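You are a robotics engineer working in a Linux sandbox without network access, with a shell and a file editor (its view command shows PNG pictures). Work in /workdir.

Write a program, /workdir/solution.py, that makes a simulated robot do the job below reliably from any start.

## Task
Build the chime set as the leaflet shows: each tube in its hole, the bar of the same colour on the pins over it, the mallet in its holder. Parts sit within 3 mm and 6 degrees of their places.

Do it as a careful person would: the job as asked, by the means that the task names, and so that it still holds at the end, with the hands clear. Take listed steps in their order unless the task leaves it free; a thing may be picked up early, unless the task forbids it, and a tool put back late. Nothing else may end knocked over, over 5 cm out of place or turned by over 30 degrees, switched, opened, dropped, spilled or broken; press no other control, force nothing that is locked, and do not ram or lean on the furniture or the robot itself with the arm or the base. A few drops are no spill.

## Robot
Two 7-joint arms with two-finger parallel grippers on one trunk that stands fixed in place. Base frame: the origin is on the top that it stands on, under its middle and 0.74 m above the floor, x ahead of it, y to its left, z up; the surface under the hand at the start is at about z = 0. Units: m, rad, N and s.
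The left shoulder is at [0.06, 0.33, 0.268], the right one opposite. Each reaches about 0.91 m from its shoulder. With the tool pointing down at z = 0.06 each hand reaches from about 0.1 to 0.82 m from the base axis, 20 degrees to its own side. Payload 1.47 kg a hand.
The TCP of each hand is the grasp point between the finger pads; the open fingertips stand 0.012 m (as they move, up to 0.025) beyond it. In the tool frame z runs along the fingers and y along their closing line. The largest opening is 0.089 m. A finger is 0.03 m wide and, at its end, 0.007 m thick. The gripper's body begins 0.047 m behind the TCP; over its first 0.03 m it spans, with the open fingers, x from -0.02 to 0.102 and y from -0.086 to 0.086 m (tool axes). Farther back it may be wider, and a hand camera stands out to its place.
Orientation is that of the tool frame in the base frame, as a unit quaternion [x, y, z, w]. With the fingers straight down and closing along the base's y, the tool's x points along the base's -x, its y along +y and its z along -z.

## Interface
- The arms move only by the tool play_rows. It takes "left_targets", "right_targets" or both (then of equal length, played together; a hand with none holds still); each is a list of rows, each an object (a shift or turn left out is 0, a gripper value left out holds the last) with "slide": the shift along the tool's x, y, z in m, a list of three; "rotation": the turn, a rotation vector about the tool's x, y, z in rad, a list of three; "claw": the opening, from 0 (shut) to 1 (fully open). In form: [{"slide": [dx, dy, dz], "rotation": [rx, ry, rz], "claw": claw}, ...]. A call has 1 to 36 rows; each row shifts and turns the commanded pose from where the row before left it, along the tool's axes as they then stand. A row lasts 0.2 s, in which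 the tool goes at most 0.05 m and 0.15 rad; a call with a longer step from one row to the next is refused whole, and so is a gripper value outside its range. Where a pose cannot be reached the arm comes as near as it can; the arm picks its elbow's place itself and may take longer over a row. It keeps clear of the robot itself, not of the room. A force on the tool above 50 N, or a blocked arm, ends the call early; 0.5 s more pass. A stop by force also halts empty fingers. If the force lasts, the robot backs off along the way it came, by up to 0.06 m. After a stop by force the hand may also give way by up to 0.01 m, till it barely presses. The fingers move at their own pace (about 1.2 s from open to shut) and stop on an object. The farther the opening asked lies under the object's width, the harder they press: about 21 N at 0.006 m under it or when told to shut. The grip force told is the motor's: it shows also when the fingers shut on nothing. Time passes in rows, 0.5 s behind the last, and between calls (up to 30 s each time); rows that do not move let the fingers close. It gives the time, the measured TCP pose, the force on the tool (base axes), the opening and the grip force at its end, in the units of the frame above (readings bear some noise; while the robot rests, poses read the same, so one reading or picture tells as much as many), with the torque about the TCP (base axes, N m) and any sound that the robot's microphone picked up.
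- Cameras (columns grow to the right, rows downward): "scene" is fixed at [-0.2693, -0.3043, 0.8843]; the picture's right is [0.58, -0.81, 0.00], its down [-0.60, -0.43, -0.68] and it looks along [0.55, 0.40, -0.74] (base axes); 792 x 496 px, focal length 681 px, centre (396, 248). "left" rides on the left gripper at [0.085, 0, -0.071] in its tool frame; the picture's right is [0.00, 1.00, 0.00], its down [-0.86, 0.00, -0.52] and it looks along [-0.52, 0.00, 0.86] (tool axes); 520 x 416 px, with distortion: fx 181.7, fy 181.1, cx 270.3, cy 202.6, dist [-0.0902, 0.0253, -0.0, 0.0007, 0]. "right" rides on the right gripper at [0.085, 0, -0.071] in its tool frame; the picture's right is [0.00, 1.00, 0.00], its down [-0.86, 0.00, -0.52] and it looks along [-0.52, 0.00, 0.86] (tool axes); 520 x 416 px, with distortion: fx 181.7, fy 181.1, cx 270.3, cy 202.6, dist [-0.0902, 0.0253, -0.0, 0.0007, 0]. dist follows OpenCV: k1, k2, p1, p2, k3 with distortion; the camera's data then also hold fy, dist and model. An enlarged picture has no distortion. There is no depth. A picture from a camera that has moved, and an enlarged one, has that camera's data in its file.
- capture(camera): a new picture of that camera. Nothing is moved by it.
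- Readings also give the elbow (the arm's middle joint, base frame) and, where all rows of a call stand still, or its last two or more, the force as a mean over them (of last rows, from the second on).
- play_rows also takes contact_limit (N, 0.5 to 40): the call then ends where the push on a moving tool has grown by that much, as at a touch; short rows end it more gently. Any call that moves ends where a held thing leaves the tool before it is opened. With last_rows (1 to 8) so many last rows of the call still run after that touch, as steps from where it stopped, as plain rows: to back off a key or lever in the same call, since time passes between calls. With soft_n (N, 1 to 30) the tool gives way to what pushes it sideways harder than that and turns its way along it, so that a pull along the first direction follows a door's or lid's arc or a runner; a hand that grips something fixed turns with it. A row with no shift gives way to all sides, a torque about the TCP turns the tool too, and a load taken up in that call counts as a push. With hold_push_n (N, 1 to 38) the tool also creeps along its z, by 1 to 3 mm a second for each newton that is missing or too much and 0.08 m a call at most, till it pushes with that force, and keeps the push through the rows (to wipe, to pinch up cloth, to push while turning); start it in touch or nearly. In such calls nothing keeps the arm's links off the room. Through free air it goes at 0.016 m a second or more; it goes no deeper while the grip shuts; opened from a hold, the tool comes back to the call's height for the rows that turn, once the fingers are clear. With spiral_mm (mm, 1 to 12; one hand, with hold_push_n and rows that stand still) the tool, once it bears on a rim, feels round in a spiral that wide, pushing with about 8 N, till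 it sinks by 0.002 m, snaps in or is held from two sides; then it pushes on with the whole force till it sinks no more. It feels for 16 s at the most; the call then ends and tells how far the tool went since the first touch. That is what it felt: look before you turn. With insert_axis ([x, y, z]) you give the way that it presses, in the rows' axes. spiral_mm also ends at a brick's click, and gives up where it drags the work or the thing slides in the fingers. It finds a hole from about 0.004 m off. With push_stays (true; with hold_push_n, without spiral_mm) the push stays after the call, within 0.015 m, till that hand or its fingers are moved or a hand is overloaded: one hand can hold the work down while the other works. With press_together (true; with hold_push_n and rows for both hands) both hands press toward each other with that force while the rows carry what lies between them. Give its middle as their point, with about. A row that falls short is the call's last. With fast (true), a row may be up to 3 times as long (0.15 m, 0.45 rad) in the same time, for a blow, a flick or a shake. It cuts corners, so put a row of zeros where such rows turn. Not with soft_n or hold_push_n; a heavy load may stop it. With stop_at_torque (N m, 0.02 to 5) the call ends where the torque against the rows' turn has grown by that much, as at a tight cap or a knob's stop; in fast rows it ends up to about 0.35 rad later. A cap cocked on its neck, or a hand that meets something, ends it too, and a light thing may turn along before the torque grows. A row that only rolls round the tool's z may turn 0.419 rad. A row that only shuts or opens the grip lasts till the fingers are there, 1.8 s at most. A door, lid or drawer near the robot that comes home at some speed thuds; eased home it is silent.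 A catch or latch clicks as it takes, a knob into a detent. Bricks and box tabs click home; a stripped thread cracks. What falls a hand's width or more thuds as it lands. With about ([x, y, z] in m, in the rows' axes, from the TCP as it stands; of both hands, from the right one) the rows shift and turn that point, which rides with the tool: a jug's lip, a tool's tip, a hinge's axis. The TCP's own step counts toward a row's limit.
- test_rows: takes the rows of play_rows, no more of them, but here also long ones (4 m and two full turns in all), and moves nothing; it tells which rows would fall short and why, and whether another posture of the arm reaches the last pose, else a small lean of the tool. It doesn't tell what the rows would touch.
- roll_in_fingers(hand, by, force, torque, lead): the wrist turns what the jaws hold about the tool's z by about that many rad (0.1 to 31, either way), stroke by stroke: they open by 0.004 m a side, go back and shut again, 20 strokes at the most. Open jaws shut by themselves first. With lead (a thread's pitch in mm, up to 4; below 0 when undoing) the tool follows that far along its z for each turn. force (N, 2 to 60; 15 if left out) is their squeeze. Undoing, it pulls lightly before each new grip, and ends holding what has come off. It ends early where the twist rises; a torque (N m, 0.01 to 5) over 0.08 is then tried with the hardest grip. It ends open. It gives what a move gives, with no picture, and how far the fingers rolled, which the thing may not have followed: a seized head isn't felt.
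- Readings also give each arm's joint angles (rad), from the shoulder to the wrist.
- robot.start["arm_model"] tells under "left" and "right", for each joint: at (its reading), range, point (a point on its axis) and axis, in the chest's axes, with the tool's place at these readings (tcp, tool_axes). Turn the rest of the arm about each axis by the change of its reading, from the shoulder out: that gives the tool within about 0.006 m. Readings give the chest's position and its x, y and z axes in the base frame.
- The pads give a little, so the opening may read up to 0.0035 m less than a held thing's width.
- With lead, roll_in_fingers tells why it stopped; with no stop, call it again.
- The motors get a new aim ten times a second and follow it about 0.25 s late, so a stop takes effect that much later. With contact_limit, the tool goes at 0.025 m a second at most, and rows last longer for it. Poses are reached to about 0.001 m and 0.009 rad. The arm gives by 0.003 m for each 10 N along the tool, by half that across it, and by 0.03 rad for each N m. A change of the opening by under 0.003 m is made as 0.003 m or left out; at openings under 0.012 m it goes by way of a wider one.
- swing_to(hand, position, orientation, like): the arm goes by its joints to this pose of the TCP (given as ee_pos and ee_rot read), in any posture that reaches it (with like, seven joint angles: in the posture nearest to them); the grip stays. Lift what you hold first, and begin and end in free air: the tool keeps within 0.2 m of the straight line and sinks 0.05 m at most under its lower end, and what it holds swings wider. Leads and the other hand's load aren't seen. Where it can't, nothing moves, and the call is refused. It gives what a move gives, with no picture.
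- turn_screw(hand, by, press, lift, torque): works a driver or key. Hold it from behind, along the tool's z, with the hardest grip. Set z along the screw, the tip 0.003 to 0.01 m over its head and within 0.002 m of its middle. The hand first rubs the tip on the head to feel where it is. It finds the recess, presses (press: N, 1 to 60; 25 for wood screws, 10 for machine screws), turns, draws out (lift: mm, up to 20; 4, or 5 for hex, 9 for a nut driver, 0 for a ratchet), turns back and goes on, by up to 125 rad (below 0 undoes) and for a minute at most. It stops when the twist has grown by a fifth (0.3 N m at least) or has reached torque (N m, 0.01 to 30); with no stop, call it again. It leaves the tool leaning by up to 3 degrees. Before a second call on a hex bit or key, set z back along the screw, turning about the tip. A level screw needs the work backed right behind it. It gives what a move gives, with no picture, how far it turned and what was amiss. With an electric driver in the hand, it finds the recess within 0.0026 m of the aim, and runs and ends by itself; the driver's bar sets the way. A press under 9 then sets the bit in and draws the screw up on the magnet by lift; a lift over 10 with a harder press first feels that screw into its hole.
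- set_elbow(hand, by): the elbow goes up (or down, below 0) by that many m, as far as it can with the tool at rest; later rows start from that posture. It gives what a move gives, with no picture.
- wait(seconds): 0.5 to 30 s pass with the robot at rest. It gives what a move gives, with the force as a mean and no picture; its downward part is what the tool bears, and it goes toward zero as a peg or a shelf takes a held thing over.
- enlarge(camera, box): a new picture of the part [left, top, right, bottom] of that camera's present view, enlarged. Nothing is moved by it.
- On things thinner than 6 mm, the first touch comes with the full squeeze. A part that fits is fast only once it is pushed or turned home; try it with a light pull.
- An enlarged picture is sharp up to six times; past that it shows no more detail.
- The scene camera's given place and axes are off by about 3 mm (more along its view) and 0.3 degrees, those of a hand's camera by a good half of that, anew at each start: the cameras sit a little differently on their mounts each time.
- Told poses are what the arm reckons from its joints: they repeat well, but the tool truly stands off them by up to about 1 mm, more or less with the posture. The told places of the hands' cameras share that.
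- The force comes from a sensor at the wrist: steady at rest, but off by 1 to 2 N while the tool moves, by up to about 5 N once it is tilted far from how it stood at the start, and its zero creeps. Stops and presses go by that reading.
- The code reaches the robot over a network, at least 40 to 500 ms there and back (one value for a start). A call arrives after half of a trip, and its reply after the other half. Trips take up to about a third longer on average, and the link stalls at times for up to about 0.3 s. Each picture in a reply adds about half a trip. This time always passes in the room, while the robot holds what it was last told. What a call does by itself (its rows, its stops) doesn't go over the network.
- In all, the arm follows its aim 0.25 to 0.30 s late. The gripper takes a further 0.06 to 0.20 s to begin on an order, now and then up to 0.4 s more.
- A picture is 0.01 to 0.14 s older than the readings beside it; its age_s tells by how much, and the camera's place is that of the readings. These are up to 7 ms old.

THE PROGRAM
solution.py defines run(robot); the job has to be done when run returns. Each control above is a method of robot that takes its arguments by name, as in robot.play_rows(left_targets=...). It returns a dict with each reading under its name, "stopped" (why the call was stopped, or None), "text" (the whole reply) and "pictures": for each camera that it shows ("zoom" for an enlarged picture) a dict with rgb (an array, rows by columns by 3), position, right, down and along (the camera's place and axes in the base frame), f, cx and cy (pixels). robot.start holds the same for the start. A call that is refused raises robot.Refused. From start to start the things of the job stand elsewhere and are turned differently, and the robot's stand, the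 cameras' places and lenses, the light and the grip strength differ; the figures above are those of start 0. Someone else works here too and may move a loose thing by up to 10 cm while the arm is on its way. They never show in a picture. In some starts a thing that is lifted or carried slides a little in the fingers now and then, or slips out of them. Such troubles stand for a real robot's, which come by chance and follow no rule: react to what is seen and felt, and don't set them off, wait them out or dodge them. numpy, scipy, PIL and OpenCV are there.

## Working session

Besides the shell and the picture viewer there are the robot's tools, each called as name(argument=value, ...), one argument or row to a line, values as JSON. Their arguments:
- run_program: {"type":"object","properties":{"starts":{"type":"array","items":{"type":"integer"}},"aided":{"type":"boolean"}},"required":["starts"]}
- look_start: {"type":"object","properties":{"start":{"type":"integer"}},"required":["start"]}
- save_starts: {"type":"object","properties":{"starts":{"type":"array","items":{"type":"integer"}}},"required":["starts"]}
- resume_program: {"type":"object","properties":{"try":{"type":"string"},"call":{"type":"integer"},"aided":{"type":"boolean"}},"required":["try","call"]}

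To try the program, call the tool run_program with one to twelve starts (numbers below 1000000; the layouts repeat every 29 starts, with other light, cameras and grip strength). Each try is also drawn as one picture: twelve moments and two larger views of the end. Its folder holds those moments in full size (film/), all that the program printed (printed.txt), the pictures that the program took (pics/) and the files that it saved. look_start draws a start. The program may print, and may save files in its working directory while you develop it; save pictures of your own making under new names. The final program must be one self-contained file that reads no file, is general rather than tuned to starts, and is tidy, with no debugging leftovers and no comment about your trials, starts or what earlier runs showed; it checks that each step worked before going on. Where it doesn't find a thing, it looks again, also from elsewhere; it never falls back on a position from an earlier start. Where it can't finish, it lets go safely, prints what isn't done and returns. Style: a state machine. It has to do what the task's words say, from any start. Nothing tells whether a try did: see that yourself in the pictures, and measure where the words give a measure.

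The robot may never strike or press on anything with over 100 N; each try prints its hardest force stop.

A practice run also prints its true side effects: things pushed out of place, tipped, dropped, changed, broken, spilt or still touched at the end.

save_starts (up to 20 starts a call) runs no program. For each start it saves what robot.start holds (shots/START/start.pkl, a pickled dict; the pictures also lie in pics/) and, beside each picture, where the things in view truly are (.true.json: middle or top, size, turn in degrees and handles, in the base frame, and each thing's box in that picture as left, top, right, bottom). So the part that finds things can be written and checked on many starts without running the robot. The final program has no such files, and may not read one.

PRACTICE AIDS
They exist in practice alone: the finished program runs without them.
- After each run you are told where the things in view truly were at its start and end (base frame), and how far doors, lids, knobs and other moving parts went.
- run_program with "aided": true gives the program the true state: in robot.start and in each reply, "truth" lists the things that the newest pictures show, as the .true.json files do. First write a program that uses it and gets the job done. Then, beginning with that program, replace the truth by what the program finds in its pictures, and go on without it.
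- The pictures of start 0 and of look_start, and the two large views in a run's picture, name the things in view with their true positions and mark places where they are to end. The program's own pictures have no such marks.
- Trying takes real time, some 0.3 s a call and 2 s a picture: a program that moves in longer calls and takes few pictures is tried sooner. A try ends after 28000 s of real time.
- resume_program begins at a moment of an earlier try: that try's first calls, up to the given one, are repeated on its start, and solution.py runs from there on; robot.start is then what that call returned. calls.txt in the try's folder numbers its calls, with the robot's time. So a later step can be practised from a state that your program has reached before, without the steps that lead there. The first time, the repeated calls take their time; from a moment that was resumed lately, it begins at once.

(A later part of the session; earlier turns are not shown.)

```bash
cd /workdir; cat src/f_job.py
```

```text
# ---------------------------------------------------------------- the job

# Places to look from: the arm, the tool's place in the bench's axes, and its yaw in degrees.
LOOKOUTS = (("right", (-10, -230, 330), 180), ("left", (-10, 270, 330), 180), ("right", (-10, -20, 330), 180),
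            ("right", (-10, -380, 330), 180), ("left", (-10, 130, 300), 90), ("right", (-10, -170, 300), -90),
            ("right", (0, -150, 300), 90), ("left", (-10, 400, 300), 135))
# Places to look at one spot from: the tool's x in the bench's axes, its y from the spot, and its yaw.
ROUND = ((-50, 50, -90), (-10, 110, 180), (-10, -110, 180), (-50, -50, 90))
STILL = (1.5, 1.5, 0.5, 0.05, 0.05, 0.2)
MOST_TRIES, MOST_ENTRIES = 12, 22


def surroundings(thing, at, margin):
    """Points that span the thing at a pose, with a margin."""
    spheres = balls(placed(at, thing.body), 6)
    return (spheres[:, None, :3] + grid(1, 1, 1, 1) * (spheres[:, 3:, None] + margin)).reshape(-1, 3)


class Job:
    """The state machine: each state is a method that returns the next state."""

    def __init__(self, robot):
        self.robot, self.bay = robot, Bay()
        self.arms = {side: Arm(robot, side) for side in ("left", "right")}
        self.arm = self.part = self.grip = self.route = self.kind = self.goal = self.probe = None
        self.entries = self.checks = 0

    def run(self):
        state = self.find_frame
        while state:
            state = state()

    # ------------------------------------------------------------ moving and looking

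    def cross(self, arm, goal):
        """Takes an empty hand to a pose by a free way."""
        if distance(arm.tool, goal) < 5 and np.allclose(arm.tool[:3, :3], goal[:3, :3], atol=0.05):
            return True
        routes = self.bay.routes(arm, arm.joints, arm.tool, goal, hand_balls(round(arm.gap)))
        for route, _ in itertools.islice(routes, 6):
            if arm.allows(route):
                return not arm.move(route)
        return False

    def travel(self, arm, goal):
        """Crosses to a pose; an arm that is too wound up for that first swings back to its parking posture."""
        if not self.cross(arm, goal):
            return self.unwind(arm) and self.cross(arm, goal)
        arm.raise_elbow()
        return True

    def unwind(self, arm):
        if np.abs(arm.joints - PARKED_JOINTS).max() < 0.3:
            return False
        any(self.cross(arm, shifted(arm.tool, rise * Z)) for rise in (150, 100, 50) if arm.tool[2, 3] + rise < 400)
        return any(arm.swing(self.bay.unwinding(arm)) and distance(arm.tool, arm.parking) < 60 for _ in range(4))

    def other(self, arm):
        return next(other for other in self.arms.values() if other is not arm)

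    def make_way(self, arm):
        return self.travel(self.other(arm), self.other(arm).parking)

    def allows(self, arm, waypoints):
        return self.make_way(arm) and arm.allows(waypoints)

    def visit(self, arm, place, yaw):
        """Takes a hand to a place given in the bench's axes."""
        self.make_way(arm)
        return self.travel(arm, self.bay.bench.pose @ tool_pose(place, np.radians(yaw)))

    def locate(self, arm, part, guess, least=FOUND):
        """Looks closely for a part near a guess, and notes its pose if it is there."""
        view = arm.look(surroundings(part, guess, 20))
        if view is None:
            return False
        others = self.bay.solids(part) + STAND
        match = recognise([view], part, [(guess, grid(2, 16, 16))], RESTING, others)
        if match.quality < SURE:
            loose = recognise([view], part, [(guess, grid(3, 12, 12, 12))], LOOSE, others)
            if loose.quality > match.quality + 0.1 and loose.pose[2, 3] > guess[2, 3] - 2:
                match = loose
        if match.quality > least:
            part.pose = match.pose
        return match.quality > least

    def scan(self, arm, parts):
        """Looks for missing parts from where the hand is: first in a wide picture, then closely."""
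        bay, centre = self.bay, arm.tool[:3, 3] * (1, 1, 0)
        wide = arm.look(centre + grid(250, 250, 250))
        for part in parts:
            if part.tries and self.locate(arm, part, bay.seat(part), SURE):
                continue
            if part is bay.mallet and self.locate(arm, part, bay.bench.pose @ pose(Bench.stand + part.length * Z)):
                continue
            for guess in bay.candidates(wide, part, centre, 300):
                match = bay.identify([arm.look(surroundings(part, guess, 20)) or wide], part, apply(guess, part.mark))
                if match.quality > FOUND:
                    part.pose = match.pose
                    break

    def search(self, parts, near):
        """Goes from lookout to lookout, the nearest first, until the parts are found."""
        near = apply(inverse(self.bay.bench.pose), near)
        for part in parts:
            part.pose = None
        for side, place, yaw in sorted(LOOKOUTS, key=lambda lookout: abs(lookout[1][1] - near[1]) + 2 * abs(180 - abs(lookout[2]))):
            missing = [part for part in parts if part.pose is None]
            if missing and self.visit(self.arms[side], place, yaw):
                self.scan(self.arms[side], missing)

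    def encircle(self, spot, points):
        """Pictures of the points from four sides of a spot."""
        arm = min(self.arms.values(), key=lambda arm: abs(spot[1] - arm.shoulder[1]) + 200 * arm.parked())
        y, views = np.clip(apply(inverse(self.bay.bench.pose), spot)[1], -400, 350), []
        for x, aside, yaw in ROUND[::1 if tool_angles(arm.tool)[0] < 0 else -1]:
            if self.visit(arm, (x, y + aside, 300), yaw):
                views.append(arm.look(points, 1 / 3))
        return list(filter(None, views))

    def hunt(self, part, near):
        """Looks for a part in any pose, near a place first; gives the loose parts that turn out to have moved too."""
        bay, part.pose = self.bay, None
        stretches = sorted(apply(bay.bench.pose, grid(300, 0, 300)), key=lambda spot: abs(spot[1] - near[1]))
        for spot in (near * (1, 1, 0), *stretches):
            wide = self.encircle(spot, spot + grid(250, 250, 250))
            for guess in bay.loose_candidates(wide, part, spot) if len(wide) > 1 else ():
                close = self.encircle(guess[:3, 3], surroundings(part, guess, 20))
                match = bay.verify(close, part, guess) if len(close) > 1 else NO_MATCH
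                if match.quality > CONFIRMED:
                    part.pose = match.pose
                    return bay.disturbed(wide, part)
        return []

    def calibrate(self, arm):
        """Looks at the level frame with the hand turned three ways, which gives its pose and the camera's bias."""
        frame = self.bay.frame
        slopes, values = [np.diag([0.02, 0.02, 1, 0.05, 0.05, 0.05, 50, 50, 50])], [np.zeros(9)]
        for yaw in (90, 135, 180):
            if not self.visit(arm, (0, 0, 200), arm.sign * yaw):
                continue
            view = arm.look(apply(frame.pose, grid(75, 75, 75)))
            match = recognise([view], frame, [(frame.pose, grid(2, 16, 16))], (10, 10, 10, 2, 2, 2), [])
            if match.quality > FOUND:
                centre = match.pose[:3, 3]
                slopes += [np.hstack([np.diag([1, 1, 0]), -view.axes, np.cross(np.eye(3), centre - view.eye) @ view.axes]),
                           200 * np.hstack([np.diag([0, 0, 1]), np.zeros((3, 3)), -view.axes])]
                values += [centre - frame.pose[:3, 3], 200 * turn_vector(match.pose[:3, :3] @ frame.pose[:3, :3].T)]
        change = np.linalg.lstsq(np.vstack(slopes), np.concatenate(values), rcond=None)[0]
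        frame.pose = pose(frame.pose[:3, 3] + change[:3] * (1, 1, 0), turn(change[2] * Z) @ frame.pose[:3, :3])
        arm.bias = arm.bias + change[3:]
        return len(values) >= 5

    def holds(self):
        return self.arm.holds(self.grip.width)

    def inspect(self, with_frame):
        """Measures how the part sits in the hand and, in the same picture, where the frame is; gives the picture."""
        arm, part, bay = self.arm, self.part, self.bay
        guess, axes = arm.tool @ self.grip.held, arm.tool[:3, :3]
        points = surroundings(part, guess, 8)
        if with_frame:
            points = np.vstack([points, apply(bay.seat(part), part.foot + part.travel * Z) + grid(25, 25, 25)])
        view, others = arm.look(points), bay.solids(part)
        spread = (4, 1, 4, 5 if isinstance(part, Mallet) or abs(axes[2, 1]) > 0.1 else 1.5, 6, 1.5)
        match = recognise([view], part, [(guess, grid(1, 4, 1, 4) @ axes.T)], spread, others, axes)
        if match.quality < SURE:
            pinch = apply(arm.tool, (0, 0, fingertip(arm.gap) - 8))
            swings = [pose(pinch, turn(angle * axes[:, 1])) @ pose(-pinch) for angle in np.radians(np.arange(-40, 41, 4))]
            slid = recognise([view], part, [(swing @ guess, grid(2, 20, 0, 20) @ axes.T) for swing in swings], spread, others, axes)
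            match = slid if slid.quality > match.quality + 0.1 else match
        if match.quality < 0.5:
            return None
        part.pose = match.pose
        self.grip = self.grip._replace(held=inverse(arm.tool) @ part.pose)
        if with_frame:
            match = fit([view], bay.frame, bay.frame.pose, STILL, 2.5, [s for p in bay.parts for s in p.solids(1)])
            if match.quality > FOUND:
                bay.move_frame(match.pose)
        return view

    def close_in(self, arm, grip):
        """Goes into a grip and shuts the fingers; draws back again unless they then hold the part."""
        arm.move([backed(grip.tool, 30)], step=15)
        touched = any(arm.move([backed(grip.tool, back)], step=5, contact_limit=6) for back in (3, 0))
        if not touched and not arm.set_gap(0) and arm.holds(grip.width):
            return True
        arm.set_gap(grip.opening)
        arm.move([backed(grip.tool, HOVER)], step=12)
        return False

    # ------------------------------------------------------------ states

    def find_frame(self):
        """Draws the hands back from the wall and looks for the frame and the leaflet behind it."""
        bay, left = self.bay, self.arms["left"]
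        for arm in self.arms.values():
            arm.move([tool_pose((280, arm.tool[1, 3], 360))], gap=44)
        places = [(pose(cell + (280, 120, DECK_TOP)), grid(3, 45, 45)) for cell in grid(90, 90, 180)]
        for y in (left.tool[1, 3], 200, -50):
            lookout = tool_pose((280, y, 360))
            if not left.allows([lookout]) or left.move([lookout]):
                continue
            views = [arm.look(grid(500, 500, 500) + 500 * X) for arm in self.arms.values()]
            views.append(View(self.robot.capture(camera="scene")["pictures"]["scene"]))
            for view in views:
                match = recognise([view], bay.frame, places, (10, 10, 1, 0.1, 0.1, 3), [])
                if match.quality > SURE and match.seen > 100:
                    level = turn(turn_vector(match.pose[:3, :3])[2] * Z)
                    bay.bench.pose = pose(match.pose[:3, 3] * (1, 1, 0), level)
                    bay.frame.pose = shifted(bay.bench.pose, DECK_TOP * Z)
                    behind = bay.bench.pose @ Bench.leaflet
                    trials = [(behind @ pose((0, 0, 0), turn(angle * Z)), grid(3, 15, 90)) for angle in (-0.04, 0, 0.04)]
                    match = best_of(recognise([view], bay.leaflet, trials, (5, 10, 1, 0.3, 0.3, 1), bay.frame.solids(8))
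                                    for view in views)
                    bay.leaflet.pose = match.pose if match.quality > 0.5 else behind
                    return self.survey
        print("The frame was not found; nothing was built.")
        return None

    def survey(self):
        bay = self.bay
        for side, parts, y in (("left", bay.bars, 270), ("right", [bay.mallet, *bay.tubes], -230)):
            self.calibrate(self.arms[side])
            bay.bench.pose = shifted(bay.frame.pose, -DECK_TOP * Z)
            self.search(parts, apply(bay.bench.pose, y * Y))
        return self.choose

    def choose(self):
        """Takes up the next part of the leaflet's present step for which there is a way."""
        bay = self.bay
        tubes = [tube for tube in bay.tubes if not bay.seated(tube)]
        bars = [bar for bar, tube in zip(bay.bars, bay.tubes) if not bay.seated(bar) and tube not in tubes]
        for step in (tubes, bars, [] if bay.seated(bay.mallet) else [bay.mallet]):
            step = [part for part in step if part.tries < MOST_TRIES]
            known = sorted((part for part in step if part.pose is not None), key=bay.precedence)
            for planner, part in itertools.product((bay.plan, bay.plan_rescue), known):
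                plan = planner(list(self.arms.values()), part, self.allows)
                if plan:
                    self.part, (self.arm, self.grip, self.route, self.kind) = part, plan
                    part.tries += 1
                    return self.approach
            if step:
                part = min(step, key=lambda part: part.tries)
                part.tries += 3
                self.hunt(part, (part if part in known else bay.frame).pose[:3, 3])
                return self.choose
        return self.check

    def approach(self):
        """Goes to just above the part and looks at it again."""
        arm, part, planned = self.arm, self.part, self.part.pose
        if arm.move(self.route, 15 + 2 * self.grip.margin, self.grip.opening):
            return self.recover
        if self.kind == PUSH:
            return self.push
        if not self.locate(arm, part, planned):
            part.snags += (self.grip.tool,)
            return self.recover
        tool = part.pose @ inverse(self.grip.held)
        way = between([backed(tool, HOVER), tool], 6, 1)
        if strayed(part, planned, part.pose) > 8 or self.bay.room(hand_balls(self.grip.opening), way, part).min() < 0.3:
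            return self.choose
        self.grip = self.grip._replace(tool=tool)
        return self.grasp

    def push(self):
        """Shifts a bar along itself with the shut fingertips."""
        arm, tool = self.arm, self.grip.tool
        self.part.snags += (tool,)
        arm.move([backed(tool, 14)], step=10)
        if not arm.move([tool], step=2, contact_limit=4):
            arm.move([shifted(tool, self.bay.stroke)], step=3, contact_limit=8)
        arm.move([backed(arm.tool, HOVER)], step=10)
        return self.recover

    def grasp(self):
        arm, tool = self.arm, self.grip.tool
        if not self.close_in(arm, self.grip):
            self.part.snags += (tool,)
            return self.recover
        arm.move(self.bay.lift(self.part, tool), step=10)
        self.entries = 0
        return self.carry if self.holds() else self.recover

    def carry(self):
        """Takes the part to above its goal."""
        arm, part, bay = self.arm, self.part, self.bay
        grip = self.grip._replace(tool=arm.tool)
        part.pose = arm.tool @ grip.held
        goals = bay.goals(arm, part, self.kind, grip)
        for goal, route in itertools.islice(bay.carries(arm, arm.joints, arm.tool, part, grip, goals, 3), 15):
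            if arm.allows(route + [goal.tool]):
                self.goal = goal
                arm.move(route + [shifted(route[-1], (goal.kind == SEAT) * part.sidestep * Y)], 11 + 2 * grip.margin)
                return self.recover if not self.holds() else self.set_down if goal.kind == ASIDE else self.align
        return self.set_down if self.kind == ASIDE else self.put_aside

    def align(self):
        """Corrects the goal for the way the part sits in the hand; after two misses it aims round in a spiral."""
        arm, part, bay, goal = self.arm, self.part, self.bay, self.goal
        self.entries += 1
        if self.entries > MOST_ENTRIES:
            return self.put_aside
        seating, held = goal.kind == SEAT, self.grip.held
        target = inverse(bay.frame.pose) @ goal.tool @ held
        beside = shifted(goal.tool, goal.rise * Z + seating * part.sidestep * Y)
        if distance(arm.tool, beside) > 3:
            arm.move([beside], step=15)
        if not self.holds():
            return self.recover
        view = self.inspect(seating)
        if view is None:
            return self.align
        if goal.kind == HAND_OVER:
            return self.hand_over
        if seating and isinstance(part, Bar) and lettering(view, part) < 0.3:
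            self.kind, self.grip = HAND_OVER, self.grip._replace(held=self.grip.held @ Bar.over)
            return self.carry
        if strayed(part, held, self.grip.held) > 5:
            return self.carry
        self.goal = goal._replace(tool=bay.frame.pose @ target @ inverse(self.grip.held))
        self.probe = 0.75 * np.sqrt(max(self.entries - 2, 0)) * heading(2.4 * self.entries)
        return self.lower

    def hand_over(self):
        """Passes a bar that is held face down to the other hand, which takes it from the side of its letter."""
        giver, taker = self.arm, self.other(self.arm)
        for grip, route in itertools.islice(self.bay.takeovers(giver, taker, self.part), 12):
            if route and taker.allows(route + [grip.tool]):
                if not taker.move(route, gap=grip.opening) and self.close_in(taker, grip):
                    giver.set_gap(self.grip.opening)
                    giver.move([backed(giver.aim, HOVER)], step=12)
                    self.arm, self.grip, self.kind, self.entries = taker, grip, SEAT, 0
                break
        else:
            self.kind, self.grip = STAND_UP, self.grip._replace(held=self.grip.held @ Bar.over)
        self.make_way(self.arm)
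        self.arm.set_gap(0)
        return self.carry if self.holds() else self.recover

    def lower(self):
        """Closes in on the mouth by the arm's readings, then feels the part down to its goal."""
        arm, part, (kind, tool, rise, _) = self.arm, self.part, self.goal
        tool, mouth = shifted(tool, self.probe), rise - HEADROOM
        arm.move([shifted(tool, (mouth + 10) * Z)], step=10)
        stopped = any(arm.move([shifted(tool, (mouth + height) * Z)], step=3, contact_limit=6) for height in (5, 2))
        unloaded = arm.force[2]
        if not stopped:
            heights = [*np.arange(mouth + 1, mouth - 5, -1), *np.arange(mouth - 6, 3, -4)] if mouth else []
            heights += [3, 2, 1, 0, -1] if mouth else [1, 0, -1, -2]
            arm.play([shifted(tool, height * Z) for height in heights], contact_limit=7)
        if not self.holds():
            return self.recover
        above = arm.tool[2, 3] - tool[2, 3]
        on_pins = isinstance(part, Bar) and kind == SEAT
        if above < 4 and (not on_pins or not self.inspect(False) or self.bay.seated(part, part.travel - mouth + 2)):
            for _ in range(3):
                if arm.force[2] - unloaded > 1.2:
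                    arm.move([shifted(arm.aim, Z)])
            part.pose = tool @ self.grip.held
            if kind == SEAT:
                part.pose[2, 3] = self.bay.seat(part)[2, 3]
            return self.nestle if part is self.bay.mallet else self.release
        arm.move([shifted(arm.tool, (rise - above) * Z)], step=8)
        return self.align

    def nestle(self):
        """Leans the mallet on one side of its hole with its foot on that same side, where it stays nearly upright."""
        arm, side = self.arm, self.bay.frame.pose[:3, :3] @ unit(Y - X)
        ball = (arm.aim @ self.grip.held)[:3, 3]
        place = self.part.pose[:3, 3] * (1, 1, 0) + 2.8 * side + (ball[2] + 0.5) * Z
        arm.move([pose(place, turn(0.017 * np.cross(side, Z))) @ pose(-ball) @ arm.aim], step=1)
        return self.release

    def release(self):
        """Lets go, draws back and looks where the part has come to rest."""
        arm, part = self.arm, self.part
        for play in (2.5, RELEASE_PLAY):
            arm.set_gap(self.grip.width + play)
        arm.move([backed(arm.aim, HOVER)], step=15)
        arm.raise_elbow()
        return self.choose if self.locate(arm, part, part.pose) else self.recover

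    def put_aside(self):
        """Gives up seating the part in this grip."""
        self.kind = ASIDE
        return self.carry

    def set_down(self):
        """Lowers the part as it is held till it touches something, and lets go."""
        arm = self.arm
        arm.move([shifted(arm.tool, -arm.tool[2, 3] * Z)], step=2, contact_limit=4)
        arm.set_gap(self.grip.width + RELEASE_PLAY)
        arm.move([backed(arm.tool, HOVER)], step=12)
        return self.recover

    def recover(self):
        """The part is not where it was thought to be: looks for it, and for whatever it has shifted."""
        near, lost = self.arm.tool[:3, 3], [self.part]
        self.part.pose = None
        if self.arm.gap < 20:
            self.arm.set_gap(30)
        for part in lost:
            lost += [other for other in self.hunt(part, near) if other not in lost]
        return self.choose

    def check(self):
        """Looks the finished set over once more, and takes up again whatever is out of place."""
        bay, arm = self.bay, self.arm or self.arms["right"]
        self.checks += 1
        if self.checks < 4 and self.visit(arm, (-10, -50, 310), 180):
            for part in (*bay.bars, bay.mallet):
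                if bay.seated(part) and not (self.locate(arm, part, part.pose) and bay.seated(part)):
                    self.part = part
                    return self.recover
        return self.finish

    def finish(self):
        for arm in self.arms.values():
            self.travel(arm, arm.parking)
        undone = [part.name for part in self.bay.parts if not self.bay.seated(part)]
        print("Not in place: " + ", ".join(undone) + "." if undone else "The chime set is built.")


def run(robot):
    Job(robot).run()
```

```bash
cd /workdir; cat src/c_vision.py src/d_arm.py
```

```text
# ---------------------------------------------------------------- pictures

Match = namedtuple("Match", "pose quality seen")
NO_MATCH = Match(None, 0.0, 0)


class View:
    """A picture with its camera; bias is the shift and turn from the camera's told pose to its true one."""

    def __init__(self, picture, bias=np.zeros(6), blinds=()):
        axes = Rotation.from_matrix(np.array([picture[k] for k in ("right", "down", "along")]).T).as_matrix()
        self.eye, self.axes = 1000 * np.array(picture["position"]) + axes @ bias[:3], axes @ turn(bias[3:])
        self.focal = np.array([picture["f"], picture.get("fy", picture["f"])])
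        self.centre = np.array([picture["cx"], picture["cy"]]) - 0.5
        self.distortion = picture.get("dist", (0, 0))[:2]
        self.rgb = cv2.GaussianBlur(np.asarray(picture["rgb"], np.float32), (0, 0), 0.8)
        self.size = np.array(self.rgb.shape[1::-1])
        self.blinds = list(blinds)
        self.layers = {}

    def project(self, points):
        local = (points - self.eye) @ self.axes
        flat = np.clip(local[..., :2] / np.maximum(local[..., 2:], 1), -3, 3)
        square = (flat ** 2).sum(-1, keepdims=True)
        return flat * (1 + square * (self.distortion[0] + square * self.distortion[1])) * self.focal + self.centre

    def shows(self, points, border=3):
        pixels = self.project(points)
        return ((pixels > border) & (pixels < self.size - 1 - border)).all(-1)

    def sample(self, points, hues):
        """Red, green, blue and the chroma within a range of hues at these points."""
        if hues not in self.layers:
            hue, saturation, value = cv2.split(cv2.cvtColor(self.rgb, cv2.COLOR_RGB2HSV))
            outside = np.abs((hue - sum(hues) / 2 + 180) % 360 - 180) - (hues[1] - hues[0]) / 2
            self.layers[hues] = np.dstack([self.rgb, saturation * value * np.clip(0.5 - outside / 4, 0, 1)])
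        pixels = self.project(points).astype(np.float32)
        return cv2.remap(self.layers[hues], pixels, None, cv2.INTER_LINEAR, borderMode=cv2.BORDER_REPLICATE)

    def edges(self, thing, at, others):
        """The thing's visible edge points at a pose, with their normals across the line of sight."""
        edges = moved_edges(at, np.vstack(thing.outline(apply(inverse(at), self.eye))))
        covered = hidden(self.eye, edges[:, :3], placed(at, thing.body) + self.blinds + others)
        edges = edges[~covered & self.shows(edges[:, :3])]
        normals = unit(np.cross(edges[:, 3:6], edges[:, :3] - self.eye))
        normals *= np.sign((normals * edges[:, 6:9]).sum(1, keepdims=True))
        return edges[:, :3], normals, edges[:, 9].astype(int)

    def pixel_size(self, points):
        return np.linalg.norm(points - self.eye, axis=-1) / self.focal[0]


def tint(samples):
    return samples[..., 3] / (samples[..., :3].max(-1) + 20)


def contrast(inside, outside, kinds):
    """The colour step across edges, and how well (-1 to 1) it is of the kind expected."""
    change = outside - inside
    step = np.sqrt((change[..., :3] ** 2).sum(-1))
    level = (inside[..., :3] + outside[..., :3]).sum(-1) / 6 + 25
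    plain, lighter = np.minimum(step / level / 0.35, 1), change[..., :3].sum(-1) / level / 0.7
    tinted = np.maximum(-change[..., 3] / level / 0.2, plain * np.clip(6 * tint(inside), 0.4, 0.6))
    return step, np.clip(np.choose(kinds[:, None], [plain, lighter, -lighter, tinted]), -1, 1)


def outline_scores(view, thing, at, shifts, others):
    """For each shift of a pose, how much contrast the thing's outline meets in the picture."""
    points, normals, kinds = view.edges(thing, at, others)
    if len(points) < 12:
        return np.zeros(len(shifts))
    across = (np.maximum(1.5 * view.pixel_size(points), 1.5)[:, None] * normals)[:, None]
    points = points[:, None] + shifts
    _, fits = contrast(view.sample(points - across, thing.hues), view.sample(points + across, thing.hues), kinds)
    weights = np.where(kinds == ANY, 0.5, 1)
    return weights @ (fits * view.shows(points)) / (weights.sum() + 10)


def seek(views, thing, trials, others, count):
    """Trials are poses, each with shifts to try; gives the few poses at which the outline meets most contrast."""
    ranked = []
    for at, shifts in trials:
        scores = sum(outline_scores(view, thing, at, shifts, others) for view in views)
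        ranked.append((scores.max(), shifted(at, shifts[scores.argmax()])))
    return [at for score, at in sorted(ranked, key=lambda entry: -entry[0])[:count] if score > 0]


def find_edges(view, hues, points, normals, kinds, reach):
    """How far along its normal each edge point finds its edge, and how surely."""
    pitch = np.maximum(reach / 10, 0.6 * view.pixel_size(points))
    steps = np.arange(-13, 14)
    profile = view.sample(points[:, None] + (normals * pitch[:, None])[:, None] * steps[:, None], hues)
    pairs = (profile[:, 1:] + profile[:, :-1]) / 2
    step, fits = contrast(pairs[:, :-3], pairs[:, 3:], kinds)
    before, peak, after = step[:, :-2], step[:, 1:-1], step[:, 2:]
    sure = np.where((peak >= before) & (peak > after) & (peak > 5), np.maximum(fits[:, 1:-1], 0), 0)
    offsets = (steps[3:-3] + 0.5 * (before - after) / np.minimum(before - 2 * peak + after, -1e-6)) * pitch[:, None]
    offsets = np.where(sure > 0, offsets, 0)
    width = np.maximum(reach, 3 * pitch)[:, None]
    best = (sure * peak ** 0.3 * np.exp(-(offsets / width) ** 2)).argmax(1)
    rows = np.arange(len(points))
    return offsets[rows, best], sure[rows, best]


def sightings(view, thing, at, others, reach):
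    """For each edge point in a picture: place, normal, kind, offset to its edge, sureness, noise and tint inside."""
    points, normals, kinds = view.edges(thing, at, others)
    if len(points) < 12:
        return None
    size = view.pixel_size(points)
    inside = view.sample((points - normals * np.maximum(2 * size, 1.5)[:, None])[None], thing.hues)[0]
    return (points, normals, kinds, *find_edges(view, thing.hues, points, normals, kinds, reach),
            0.1 + 0.5 * size, tint(inside))


def fit(views, thing, start, spread, reach, others, axes=np.eye(3)):
    """Draws the outline onto the pictures' edges, from a pose that is right to about reach.

    spread tells how far the pose may stray from start: three shifts and three turns (degrees) in axes.
    """
    scale = np.kron(np.eye(2), axes.T) / np.r_[spread[:3], np.radians(spread[3:])][:, None]
    prior = scale.T @ scale
    at = start
    for share in (1, 0.7, 0.5, 0.3, 0.2, 0.1, 0.1):
        seen = [sightings(view, thing, at, others, max(share * reach, 0.8)) for view in views]
        if not any(seen):
            return NO_MATCH
        points, normals, kinds, offsets, sure, noise, tints = map(np.concatenate, zip(*filter(None, seen)))
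        slopes = np.hstack([normals, np.cross(points - at[:3, 3], normals)])
        stray = np.r_[at[:3, 3] - start[:3, 3], turn_vector(at[:3, :3] @ start[:3, :3].T)]
        change = np.zeros(6)
        for softness in (0.5, 0.25, 0.12, 0.06, 0.03):
            misses = (offsets - slopes @ change) / (noise + softness * share * reach)
            weights = sure / (1 + misses ** 2) ** 1.5 / (2 * noise) ** 2
            change = np.linalg.solve(slopes.T @ (weights[:, None] * slopes) + prior,
                                     slopes.T @ (weights * offsets) - prior @ stray)
        at = pose(at[:3, 3] + change[:3], turn(change[3:]) @ at[:3, :3])
    agree = np.minimum(2 * sure, 1) * (np.abs(offsets - slopes @ change) < 2.5 * noise)
    weights = np.where(kinds == ANY, 0.5, 1)
    whole = np.vstack(thing.outline(apply(inverse(at), views[0].eye)))
    least = thing.least_share * (whole[:, 9] != ANY).sum() * (1 + len(views)) / 2
    coloured = min((tints[kinds == TINT] > 0.06).mean() / 0.3, 1) if TINT in kinds else 1
    return Match(at, (0.5 + coloured / 2) * (weights @ agree) / (max(weights.sum(), least) + 3), len(points))


def best_of(matches):
    return max(matches, key=lambda match: match.quality, default=NO_MATCH)


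def recognise(views, thing, trials, spread, others, axes=np.eye(3), count=3):
    """The best fit from the most promising of the trials."""
    return best_of(fit(views, thing, at, spread, 3 + views[0].pixel_size(at[:3, 3]), others, axes)
                   for at in seek(views, thing, trials, others, count))


def lettering(view, bar):
    """How much the middle of a bar's visible face has thin strokes that are whiter than the face round them."""
    white = view.sample(apply(bar.pose, grid(0.5, 12, 10)).reshape(49, 41, 3), bar.hues)[..., :3].min(-1)
    ground = ndimage.grey_opening(white, 11)
    return np.percentile(((white - ground) / (ground + 10))[8:-8, 6:-6], 95)


def patches(view, hues, centre, reach):
    """Points about the centre, at its height, where a patch of these hues stands out; the strongest first."""
    cells = centre + grid(3, reach, reach).reshape(2 * (reach // 3) + 1, -1, 3)
    plan = (tint(view.sample(cells, hues)) * view.shows(cells)) ** 2
    near, wide = cv2.GaussianBlur(plan, (0, 0), 2.5), cv2.GaussianBlur(plan, (0, 0), 4)
    flanks = [np.roll(wide, step, (0, 1)) + np.roll(wide, np.negative(step), (0, 1))
              for step in ((13, 0), (0, 13), (9, 9), (9, -9))]
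    strength = near - 0.25 * np.max(flanks, 0) - 0.25 * np.mean(flanks, 0)
    peaks = (strength == cv2.dilate(strength, np.ones((11, 11)))) & (strength > 0.002)
    return cells[peaks][np.argsort(-strength[peaks])]


def streaks(views, hues, least, centre, known, screens):
    """Clouds of points about the centre, outside the known solids, that pass a tint in all views which show them.

    Each is given by its middle, its direction and its length; the strongest come first.
    """
    cells = (centre * (1, 1, 0) + 88 * Z + grid(4, 180, 220, 88)).reshape(91, 111, -1, 3)
    tints = np.array([tint(view.sample(cells.reshape(91, -1, 3), hues)) for view in views]).reshape(-1, *cells.shape[:3])
    some = (tints > least).sum(0) >= 2
    points = cells[some]
    shown = np.array([view.shows(points) & ~hidden(view.eye, points, screens + view.blinds) for view in views])
    levels = np.where(shown, np.log(np.maximum(tints[:, some] - least, 0) + 0.01), 0).sum(0)
    free = clearance(np.column_stack([points, np.zeros(len(points))]), known) > 0
    strength = np.zeros(some.shape)
    strength[some] = np.exp(levels / np.maximum(shown.sum(0), 1)) * free * (shown.sum(0) >= 2) * shown.mean(0) ** 0.5
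    strength = ndimage.gaussian_filter(strength, 0.7)
    while strength.max() > 0.04:
        labels = ndimage.label(strength > strength.max() / 2)[0]
        cloud = labels == labels.flat[strength.argmax()]
        if cloud.sum() > 8:
            points, weights = cells[cloud], strength[cloud] ** 2
            direction = np.linalg.eigh(np.cov(points.T, aweights=weights))[1][:, 2]
            yield np.average(points, 0, weights), direction, np.ptp(points @ direction)
        strength[ndimage.binary_dilation(cloud, iterations=3)] = 0


# ---------------------------------------------------------------- the arms

FULL_OPENING = 89
CAMERA_PLACE = np.array([85.0, 0, -71])
CAMERA_AXES = np.array([[0, 1, 0], [-0.8553, 0, -0.5182], [-0.5182, 0, 0.8553]]).T
PARKED_JOINTS = np.array([-0.57, -0.75, 0, 2.34, 0, 1.55, 1.0])
WRIST = [cylinder(0, 0, 46, (-170, -315))]
MAST = [cylinder(0, 0, 47, (0, 95)), box((-90, 72), (-27, 27), (90, 118)), rod((-10, 0, 120), (-164, 0, 700), 24)]
STAND = MAST + [cylinder(60, y, radius, z) for y in (330, -330) for radius, z in ((64, (0, 12)), (54, (0, 330)))]
# Balls round the forearm: how far back from the wrist, out along the elbow's axis, out along the wrist's, radius.
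FOREARM = np.array([(290, 85, 0, 48), (235, 75, 0, 48), (225, 0, 0, 48), (165, 0, 0, 44),
                    (105, 0, 20, 46), (60, 0, 68, 42), (0, 0, 68, 44), (0, 0, 0, 46)])


def rows_along(path, gap=None):
    """The rows that take the tool along a path of poses."""
    rows = []
    for a, b in zip(path, path[1:]):
        step = inverse(a) @ b
        rows.append({"slide": (step[:3, 3] / 1000).round(6).tolist(), "rotation": turn_vector(step[:3, :3]).round(6).tolist()})
        if gap is not None:
            rows[-1]["claw"] = min(gap / FULL_OPENING, 1)
    return rows


class Arm:
    """One arm: its readings, its kinematics, its moves and its camera."""

    def __init__(self, robot, side):
        self.robot, self.side = robot, side
        model = robot.start["arm_model"][side]
        chest = pose(1000 * np.array(robot.start["chest position"]), np.array(robot.start["chest axes"]).T)
        self.rest_joints, self.limits = np.array(model["at"]), np.array(model["range"])
        self.range = self.limits + (0.1, -0.1)
        self.limits[(0, 2, 3), :] += (-0.3, 0.3)  # the robot gets round these limits by swinging the elbow aside
        self.limits[5, 0] = -0.05  # past this the wrist flips over
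        self.axes = unit(np.array(model["axis"]) @ chest[:3, :3].T)
        self.points = apply(chest, 1000 * np.array(model["point"]))
        self.rest_tool = chest @ pose(1000 * np.array(model["tcp"]), turn(turn_vector(np.array(model["tool_axes"]).T)))
        self.shoulder, self.sign = self.points[1], 1 if side == "left" else -1
        self.parking = tool_pose((280, self.sign * 478, 340), -self.sign * np.pi / 2)
        self.lens = {k: v for k, v in robot.start["pictures"][side].items() if k not in ("position", "right", "down", "along")}
        self.bias = np.zeros(6)
        self.aim = None
        self.read(robot.start)

    def read(self, reply):
        side = self.side
        self.tool = pose(1000 * np.array(reply[side + "_ee_pos"]), Rotation.from_quat(reply[side + "_ee_rot"]).as_matrix())
        self.joints = np.array(reply[side + "_joint angles"])
        self.gap = 1000 * reply[side + "_finger_gap"]
        self.force = np.array(reply[side + "_contact_force"])
        # Rows start from the commanded pose, about which the measured one scatters.
        steady = self.aim is not None and not reply["stopped"] and distance(self.aim, self.tool) < 3
        self.aim = blend(self.aim, self.tool, 0.5) if steady else self.tool
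        return reply["stopped"]

    def parked(self):
        return distance(self.tool, self.parking) < 5

    def holds(self, width):
        return -5 < self.gap - width < 4

    def kinematics(self, joints):
        """The tool's pose, and the points and axes of the joints."""
        rotation, shift = np.eye(3), np.zeros(3)
        points, axes = np.empty((7, 3)), np.empty((7, 3))
        for k, change in enumerate(joints - self.rest_joints):
            points[k], axes[k] = rotation @ self.points[k] + shift, rotation @ self.axes[k]
            rotation = rotation @ turn(self.axes[k] * change)
            shift = points[k] - rotation @ self.points[k]
        return pose(shift, rotation) @ self.rest_tool, points, axes

    def posture(self, joints):
        """The tool's pose, and balls round the forearm and the elbow."""
        tool, points, axes = self.kinematics(joints)
        elbow, wrist = points[3], points[5]
        ways = np.array([axes[4] * np.sign(axes[4] @ (elbow - wrist)), self.sign * axes[3], self.sign * axes[5]])
        return tool, np.vstack([np.column_stack([wrist + FOREARM[:, :3] @ ways, FOREARM[:, 3]]),
                                [[*(elbow + out * ways[1]), 50] for out in (-35, 30, 85)]])

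    def track(self, joints, target):
        """The joints after the least change that takes the tool to a nearby target."""
        for _ in range(6):
            tool, points, axes = self.kinematics(joints)
            error = np.r_[(target - tool)[:3, 3] / 1000, turn_vector(target[:3, :3] @ tool[:3, :3].T)]
            slopes = np.hstack([np.cross(axes, tool[:3, 3] - points) / 1000, axes]).T
            change = slopes.T @ np.linalg.solve(slopes @ slopes.T + 1e-4 * np.eye(6), error)
            size = np.abs(change).max()
            joints = joints + change / max(size / 0.17, 1)
            if size < 0.17:
                break
        return joints

    def follow(self, joints, waypoints):
        """The joints at the end of a move and balls round the links on the way, or None if out of reach."""
        low, high = np.minimum(self.limits[:, 0] + 0.08, joints - 0.02), np.maximum(self.limits[:, 1] - 0.08, joints + 0.02)
        links = []
        for target in between(waypoints, 25, 0.12):
            joints = self.track(joints, target)
            tool, spheres = self.posture(joints)
            if (joints < low).any() or (joints > high).any() or distance(tool, target) > 10:
                return None
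            links.append(spheres)
        return joints, np.vstack(links)

    def outward(self, tool):
        """From the shoulder to the wrist, seen from above."""
        return (tool[:3, 3] - 200 * tool[:3, 2] - self.shoulder)[:2]

    def twist(self, tool):
        """How far the hand is turned from the middle of its range, in which the camera faces away from the shoulder."""
        x, y = self.outward(tool)
        return wrap(tool_angles(tool)[0] + np.pi - np.arctan2(y, x))

    def turns(self, joints, start, goal):
        """The changes of yaw, pitch and roll from start to goal that do not wind the wrist up; the best first."""
        change = wrap(tool_angles(goal) - tool_angles(start))
        wound = self.sign * joints[6] + wrap(self.twist(start) - self.sign * joints[6])
        a, b = self.outward(start), self.outward(goal)
        sweep = np.arctan2(b[1], b[0]) - np.arctan2(a[1], a[0])
        twist = self.twist(goal)
        ends = sorted((twist, twist - 2 * np.pi * np.sign(twist)),
                      key=lambda end: abs(end - wound) + 8 * max(abs(end) - 2.6, 0))
        return [np.array([end - wound + sweep, *change[1:]]) for end in ends if abs(end) < 3.5]

    def effort(self, tool):
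        """How awkward a pose is: very near or far, or with the camera toward the arm's own base."""
        reach, twist = np.linalg.norm(self.outward(tool)), abs(self.twist(tool))
        return max(200 - reach, 0) / 50 + max(reach - 450, 0) / 150 + 0.08 * twist ** 2 + 1.5 * max(twist - 2.3, 0)

    def raise_elbow(self):
        """Undoes the sideways drift of the elbow; far from the shoulder that would wind the arm up."""
        if abs(self.joints[2]) > 0.6 and np.linalg.norm(self.outward(self.tool)) < 400:
            with contextlib.suppress(self.robot.Refused):
                self.read(self.robot.set_elbow(hand=self.side, by=0.3))

    def swing(self, postures):
        """Goes by the joints through these postures; False if the robot refuses one."""
        for joints in postures:
            tool = self.kinematics(joints)[0]
            try:
                reply = self.robot.swing_to(hand=self.side, position=(tool[:3, 3] / 1000).tolist(), like=joints.tolist(),
                                            orientation=Rotation.from_matrix(tool[:3, :3]).as_quat().tolist())
            except self.robot.Refused:
                return False
            if self.read(reply) or np.abs(self.joints - joints).max() > 0.3:
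                return False
        return True

    def allows(self, waypoints):
        """Asks the robot whether the arm gets through these poses."""
        rows = rows_along(between([self.aim] + waypoints, 500, 1.5))
        try:
            return not rows or "every row is in reach" in self.robot.test_rows(**{self.side + "_targets": rows})
        except self.robot.Refused:
            return False

    def play(self, path, gap=None, **options):
        """Plays a row to each pose of a path; returns why the robot stopped early, if it did."""
        for first in range(0, len(path), 36):
            stretch = [self.aim, *path[first:first + 36]]
            self.aim = stretch[-1]
            stopped = self.read(self.robot.play_rows(**{self.side + "_targets": rows_along(stretch, gap)}, **options))
            if stopped:
                return stopped
        return None

    def move(self, waypoints, step=42, gap=None, **options):
        """Goes through the waypoints, pausing at each corner so that it is not cut."""
        path = [self.aim]
        for waypoint in waypoints:
            leg = between([path[-1], waypoint], step, 0.14)[1:]
            if leg and len(path) > 1 and unit((waypoint - path[-1])[:3, 3]) @ unit((path[-1] - path[-2])[:3, 3]) < 0.8:
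                path.append(path[-1])
            path += leg
        return self.play(path[1:], gap, **options)

    def set_gap(self, gap):
        return self.play([self.aim], gap)

    def look(self, points, least_span=0.0):
        """A picture enlarged to the part of the view in which the points lie; None if they are outside it."""
        axes = self.tool[:3, :3] @ CAMERA_AXES
        whole = View(dict(self.lens, position=apply(self.tool, CAMERA_PLACE) / 1000,
                          right=axes[:, 0], down=axes[:, 1], along=axes[:, 2]), self.bias)
        pixels = np.clip(whole.project(np.array(points, float)), 0, whole.size)
        low, high = pixels.min(0), pixels.max(0)
        if (high - low).min() < 2:
            return None
        half = whole.size / 2 * np.clip(((high - low) / whole.size).max(), max(least_span, 1 / 6), 1)
        middle = np.clip((low + high) / 2, half, whole.size - half)
        if half[0] > 0.4 * whole.size[0]:
            picture = self.robot.capture(camera=self.side)["pictures"][self.side]
        else:
            window = np.r_[middle - half, middle + half].round().astype(int).tolist()
            picture = self.robot.enlarge(camera=self.side, box=window)["pictures"]["zoom"]
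        return View(picture, self.bias, placed(self.tool, hand_body(self.gap), 1))
```

```bash
cd /workdir; cat dev/p4.py dev/st.py dev/rs.py dev/slip.py dev/debug.py dev/sq.sh mk.sh dev/ed.py; ls runs
```

```text
from st import *
for run,i in (('18.22',14),('18.8',-3)):
    bay,arms,V,S=restore(run,i); t=time.time(); bar=bay.bars[4]; A=list(arms.values())
    print(apply(inverse(bay.bench.pose),bar.pose[:3,3]),list(bay.strokes(A,bar,lambda a,w:True)))
    p=bay.plan_rescue(A,bar,lambda a,w:True)
    print(p and (p.arm.side,p.grip.tool[:3,3],np.degrees(tool_angles(p.grip.tool)),bay.stroke),time.time()-t)
from vw import *
def restore(run,i):
    V,S=loadrun(run); s=S[i]; bay=mkbay(s); k=int(run.split('.')[1])%29
    class Rb: start=pickle.load(open(f'/workdir/shots/{k}/start.pkl','rb'))
    arms={side:Arm(Rb,side) for side in('left','right')}
    for side,a in arms.items(): a.tool,a.joints,a.gap,a.bias=s['arms'][side]; a.aim=a.tool
    return bay,arms,V,S
def blame(bay,spheres,part=None):
    out=[]
    for name,sol in [(t.name,t.solids()) for t in(bay.bench,bay.frame,bay.leaflet,*bay.parts) if t is not part]+[('supports',bay.supports()),('mast',MAST),('stand',STAND[3:])]:
        if sol:
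            g=clearance(spheres,sol).min()
            if g<14: out.append(f'{name}:{g:.0f}')
    return out
"""rs.py RUN STATE_TIME [extra dev files]: builds solution.py to resume at the first CHOOSE at or after that robot time"""
from vw import *
import base64,re,zlib
run,t=sys.argv[1],float(sys.argv[2]); d=rundir(run); V,S=loadrun(run)
times=[float(re.match(r'\[ *\d+ +(\d+)\]',l)[1]) for l in open(d+'/log.txt') if '] CHOOSE' in l]
i=next(k for k,x in enumerate(times) if x>=t); s=S[i]
calls=[l for l in open(d+'/calls.txt')]
k=int(run.split('.')[1])%29; st=pickle.load(open(f'/workdir/shots/{k}/start.pkl','rb'))
lens={side:{a:b for a,b in st['pictures'][side].items() if a!='rgb'} for side in('left','right')}
def plain(o):
    if isinstance(o,dict): return {a:plain(b) for a,b in o.items()}
    if isinstance(o,(list,tuple,np.ndarray)): return [plain(x) for x in o]
    return o.item() if isinstance(o,np.generic) else o
data=plain(dict(arm_model=st['arm_model'],lens=lens,poses=s['poses'],bias={a:v[3] for a,v in s['arms'].items()}))
code=f'''

_D = {data!r}
def run(robot):
    class Proxy:
        start = dict(robot.wait(seconds=0.5), arm_model=_D['arm_model'], pictures={{s: robot.capture(camera=s)['pictures'][s] for s in ('left', 'right')}})
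        def __getattr__(self, n): return getattr(robot, n)
    job = Job(Proxy()); bay = job.bay
    for t in (bay.bench, bay.frame, bay.leaflet, *bay.parts): t.pose = None if _D['poses'][t.name] is None else np.array(_D['poses'][t.name])
    for s, a in job.arms.items(): a.bias = np.array(_D['bias'][s])
    job.first = job.choose; job.run()
'''
open('/workdir/solution.py','w').write(open('/tmp/joined.py').read()+open('/workdir/dev/debug.py').read()+''.join(open(f).read() for f in sys.argv[3:])+code)
print('state',i,'time',times[i]); print(''.join(l[:90]+'\n' for l in calls if (m:=re.search(r'([\d.]+) s',l)) and abs(float(m[1])-times[i])<.8))


# ---- emulated slips (development only)
import random as _random
_SLIP = dict(Bar=.45, Tube=.3, Mallet=.5)
_carry = Job.carry
def carry(self):
    part, arm = self.part, self.arm
    if not hasattr(self, 'rng'): self.rng = _random.Random(int(self.robot.start['left_ee_pos'][0] * 1e4) + _SEED)
    if self.kind == SEAT and not hasattr(part, 'slipped'):
        part.slipped = True
        if self.rng.random() < _SLIP[type(part).__name__]:
            grip = self.grip._replace(tool=arm.tool); part.pose = arm.tool @ grip.held; bay = self.bay
            goal, route = next(bay.carries(arm, arm.joints, arm.tool, part, grip, bay.goals(arm, part, SEAT, grip)), (None, None))
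            if route and arm.allows(route):
                path = between([arm.aim] + route + [shifted(route[-1], part.sidestep * Y)], 35, 0.14)[1:]
                k = self.rng.randint(min(3, len(path)), len(path)); rows = rows_along([arm.aim] + path + [path[-1]] * 2)[:36]
                for r in rows[k - 1:k + 1]: r['claw'] = (grip.width + 12) / 89
                arm.aim = None; arm.read(self.robot.play_rows(**{arm.side + '_targets': rows})); arm.set_gap(0)
                _log('  EMULATED SLIP', part.name, k, len(path), path[k - 1][:3, 3])
                if not self.holds(): return self.recover
    return _carry(self)
Job.carry = carry
_SEED = 0


# ---- development only
import time as _time, pickle as _pickle
np.set_printoptions(precision=1, suppress=True, linewidth=200)
_LOG = open('log.txt', 'w'); _VIEWS = []; _T0 = _time.time(); _NOW = [0.0]
class _TimeUp(BaseException): pass
def _log(*a):
    print(f'[{_time.time()-_T0:4.0f} {_NOW[0]:4.0f}]', *a, file=_LOG, flush=True)
    if _time.time() - _T0 > 5000 and a[0] != 'bias': raise _TimeUp
def _ang(t): return np.degrees(tool_angles(t)).round().astype(int)
def _pp(t): return 'None' if t is None else f'{t[:3,3]} z{t[:3,2]*57.3}' + (f' yaw{np.degrees(np.arctan2(t[1,0],t[0,0])):.1f}')
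_read = Arm.read
def read(self, reply):
    _NOW[0] = reply['time_s']; return _read(self, reply)
Arm.read = read
_play = Arm.play
def play(self, rows, gap=None, **o):
    s = _play(self, rows, gap, **o)
    _log(f'    play {self.side} n{len(rows)} {o.get("contact_limit","")} -> {self.tool[:3,3]} {np.degrees(tool_angles(self.tool))} gap{self.gap:.1f} F{self.force} q{self.joints}', s or ''); return s
Arm.play = play
_allows = Arm.allows
def allows(self, w):
    r = _allows(self, w)
    if not r:
        try: t = self.robot.test_rows(**{self.side + "_targets": rows_along(between([self.aim] + w, 500, 1.5))})['text'][:300]
        except self.robot.Refused as e: t = str(e)[:200]
        _log('    NOT ALLOWED', self.side, w[-1][:3, 3], _ang(w[-1]), t.replace('\n', ' '))
    return r
Arm.allows = allows
_raise = Arm.raise_elbow
def raise_elbow(self):
    q, t = self.joints, self.tool; _raise(self)
    if q is not self.joints: _log('    elbow', q, '->', self.joints, (self.tool - t)[:3, 3])
Arm.raise_elbow = raise_elbow
_look = Arm.look
def look(self, *a, **k):
    v = _look(self, *a, **k)
    if v is not None:
        v.number = len(_VIEWS); v.fits = []
        _VIEWS.append(dict(png=cv2.imencode('.png', np.clip(v.rgb + .5, 0, 255).astype(np.uint8))[1], fits=v.fits, tool=self.tool, gap=self.gap,
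                           **{k: getattr(v, k) for k in ('eye', 'axes', 'focal', 'centre', 'distortion', 'size')}))
    return v
Arm.look = look
def _note(view, thing, m, start, spread, others):
    if hasattr(view, 'fits') and m.pose is not None: view.fits.append((thing.name, m.pose, m.quality, start, tuple(spread), [tuple(s) for s in others]))
    _log(f'    fit v{getattr(view,"number","-")} {thing.name} q{m.quality:.2f} n{m.seen} {_pp(m.pose)}', '' if m.pose is None or start is None else f'd{(m.pose-start)[:3,3]}')
_recognise, _fit, _depth = recognise, fit, [0]
def recognise(views, thing, trials, spread, others, *a, **k):
    view = views[0]; _depth[0] += 1; m = _recognise(views, thing, trials, spread, others, *a, **k); _depth[0] -= 1
    if m.quality > 0.45 or len(trials) == 1 and spread != RESTING: _note(view, thing, m, trials[0][0] if len(trials) == 1 else None, spread, others)
    return m
def fit(views, thing, start, spread, reach, others, *a):
    view = views[0]; m = _fit(views, thing, start, spread, reach, others, *a)
    if not _depth[0]: _note(view, thing, m, start, spread, others)
    return m
_travel = Job.travel
def travel(self, arm, goal):
    r = _travel(self, arm, goal)
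    if not r: _log('  NO TRAVEL', arm.side, arm.tool[:3, 3], _ang(arm.tool), arm.joints, '->', goal[:3, 3], _ang(goal))
    return r
Job.travel = travel
_plan = Bay.plan
def plan(self, arms, part, allows):
    t = _time.time(); p = _plan(self, arms, part, allows)
    if p: _log(f'  plan {part.name} {p.arm.side} {p.kind} at{p.grip.tool[:3,3]} {_ang(p.grip.tool)} w{p.grip.width:.0f}/{p.grip.opening:.0f} c{p.grip.cost:.1f} m{p.grip.margin} {_time.time()-t:.1f}s')
    else: _log(f'  NO PLAN {part.name} {_pp(part.pose)} {_time.time()-t:.1f}s')
    return p
Bay.plan = plan
_pd = Bay.plan_rescue
def plan_rescue(self, arms, part, allows):
    t = _time.time(); p = _pd(self, arms, part, allows)
    _log(f'  plan {part.name} {p.arm.side} RESCUE {p.kind} {self.stroke} at{p.grip.tool[:3,3]} {_ang(p.grip.tool)} c{p.grip.cost:.1f} {_time.time()-t:.1f}s' if p else f'  NO PLAN to rescue {part.name}'); return p
Bay.plan_rescue = plan_rescue
def _run(self):
    state = getattr(self, "first", self.find_frame); states = []
    try:
        while state:
            _log(state.__name__.upper(), self.part.name if self.part else '')
            if state.__name__ == 'lower': _log('  goal', self.goal.kind, self.goal.tool[:3, 3], np.degrees(tool_angles(self.goal.tool)), 'rise', self.goal.rise, 'held', _pp(self.grip.held))
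            if state.__name__ == 'choose':
                _log('  state', len(states)); states.append(dict(poses={t.name: t.pose for t in (self.bay.bench, self.bay.frame, self.bay.leaflet, *self.bay.parts)}, arms={s: (a.tool, a.joints, a.gap, a.bias) for s, a in self.arms.items()}))
            state = state()
    except _TimeUp:
        print('practice time cap')
    finally:
        _log('bias', [(a.bias[:3], a.bias[3:] * 57.3) for a in self.arms.values()], 'frame', _pp(self.bay.frame.pose))
        _pickle.dump((_VIEWS, states), open('views.pkl', 'wb'))
Job.run = _run
_lettering = lettering
def lettering(view, bar):
    r = _lettering(view, bar)
    if r < .6: _log(f'  LETTER {bar.name} {r:.2f}')
    return r
_hunt = Job.hunt
def hunt(self, part, near):
    _log('  HUNT', part.name, near); r = _hunt(self, part, near)
    T = [t for t in self.robot.capture(camera='scene').get('truth') or [] if part.name.split()[-1] in t['name'] and part.pose is not None]
    T = sorted(T, key=lambda t: np.linalg.norm(1000 * np.array(t['centre']) - apply(part.pose, part.foot / 2)))[:1]
    _log('  HUNTED', part.name, None if part.pose is None else _pp(inverse(self.bay.bench.pose) @ part.pose), [(1000 * np.array(t['centre']) - apply(part.pose, part.foot / 2), t['tilt']) for t in T], [p.name for p in r]); return r
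Job.hunt = hunt
_verify = Bay.verify
def verify(self, views, part, guess):
    m = _verify(self, views, part, guess); _log(f'  VERIFY v{views[0].number} n{len(views)} {part.name} q{m.quality:.2f}', '' if m.pose is None else f'{strayed(part, guess, m.pose):.0f}'); return m
Bay.verify = verify
#!/bin/sh
# like sm.sh but without uneventful picks; repeated NO TRAVEL lines are folded
/workdir/dev/sm.sh $1 | sed -E 's/approach grasp carry align lower!? release( e)? choose/OK/; s/ [0-9.]+s / /; s/x{4,}/xxxx/g; s/stopped in row [0-9]+ \([a-z ]+\): //g; s/; the commanded pose is now[^>]*//g' | grep -vE "seat at.* OKx*$" | awk '/NO TRAVEL|NO PLAN/{k=substr($0,13,50); if (k in seen) next; seen[k]=1} {print}'
#!/bin/sh
cd /workdir
if [ "$1" = clean ]; then cat src/[a-y]_*.py > solution.py; else cat src/[a-y]_*.py dev/debug.py > solution.py; fi
python3 -m py_compile solution.py && rm -rf __pycache__ && wc -l solution.py
def edit(p,*pairs):
    p='/workdir/'+p; s=open(p).read()
    for a,b in pairs:
        assert s.count(a)>=1,(p,a)
        s=s.replace(a,b)
    open(p,'w').write(s)
def cut(p,start,end,new):
    p='/workdir/'+p; s=open(p).read(); a=s.index(start); b=s.index(end,a) if end else len(s); open(p,'w').write(s[:a]+new+s[b:])
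003_start7
004_start0
005_start0
006_start0
007_start0
008_start0
009_start2
010_start0
011_start0
011_start1
012_start0
013_start1
013_start3
013_start4
013_start5
014_start0
014_start11
014_start13
014_start15
014_start2
014_start6
014_start7
014_start9
015_start0
015_start1
015_start2
015_start3
015_start4
015_start5
015_start6
015_start7
016_start16
016_start19
016_start21
016_start23
016_start24
016_start25
016_start27
016_start28
017_start22
018_start10
018_start12
018_start22
018_start8
019_start22
020_start22
021_start22
022_start8
```

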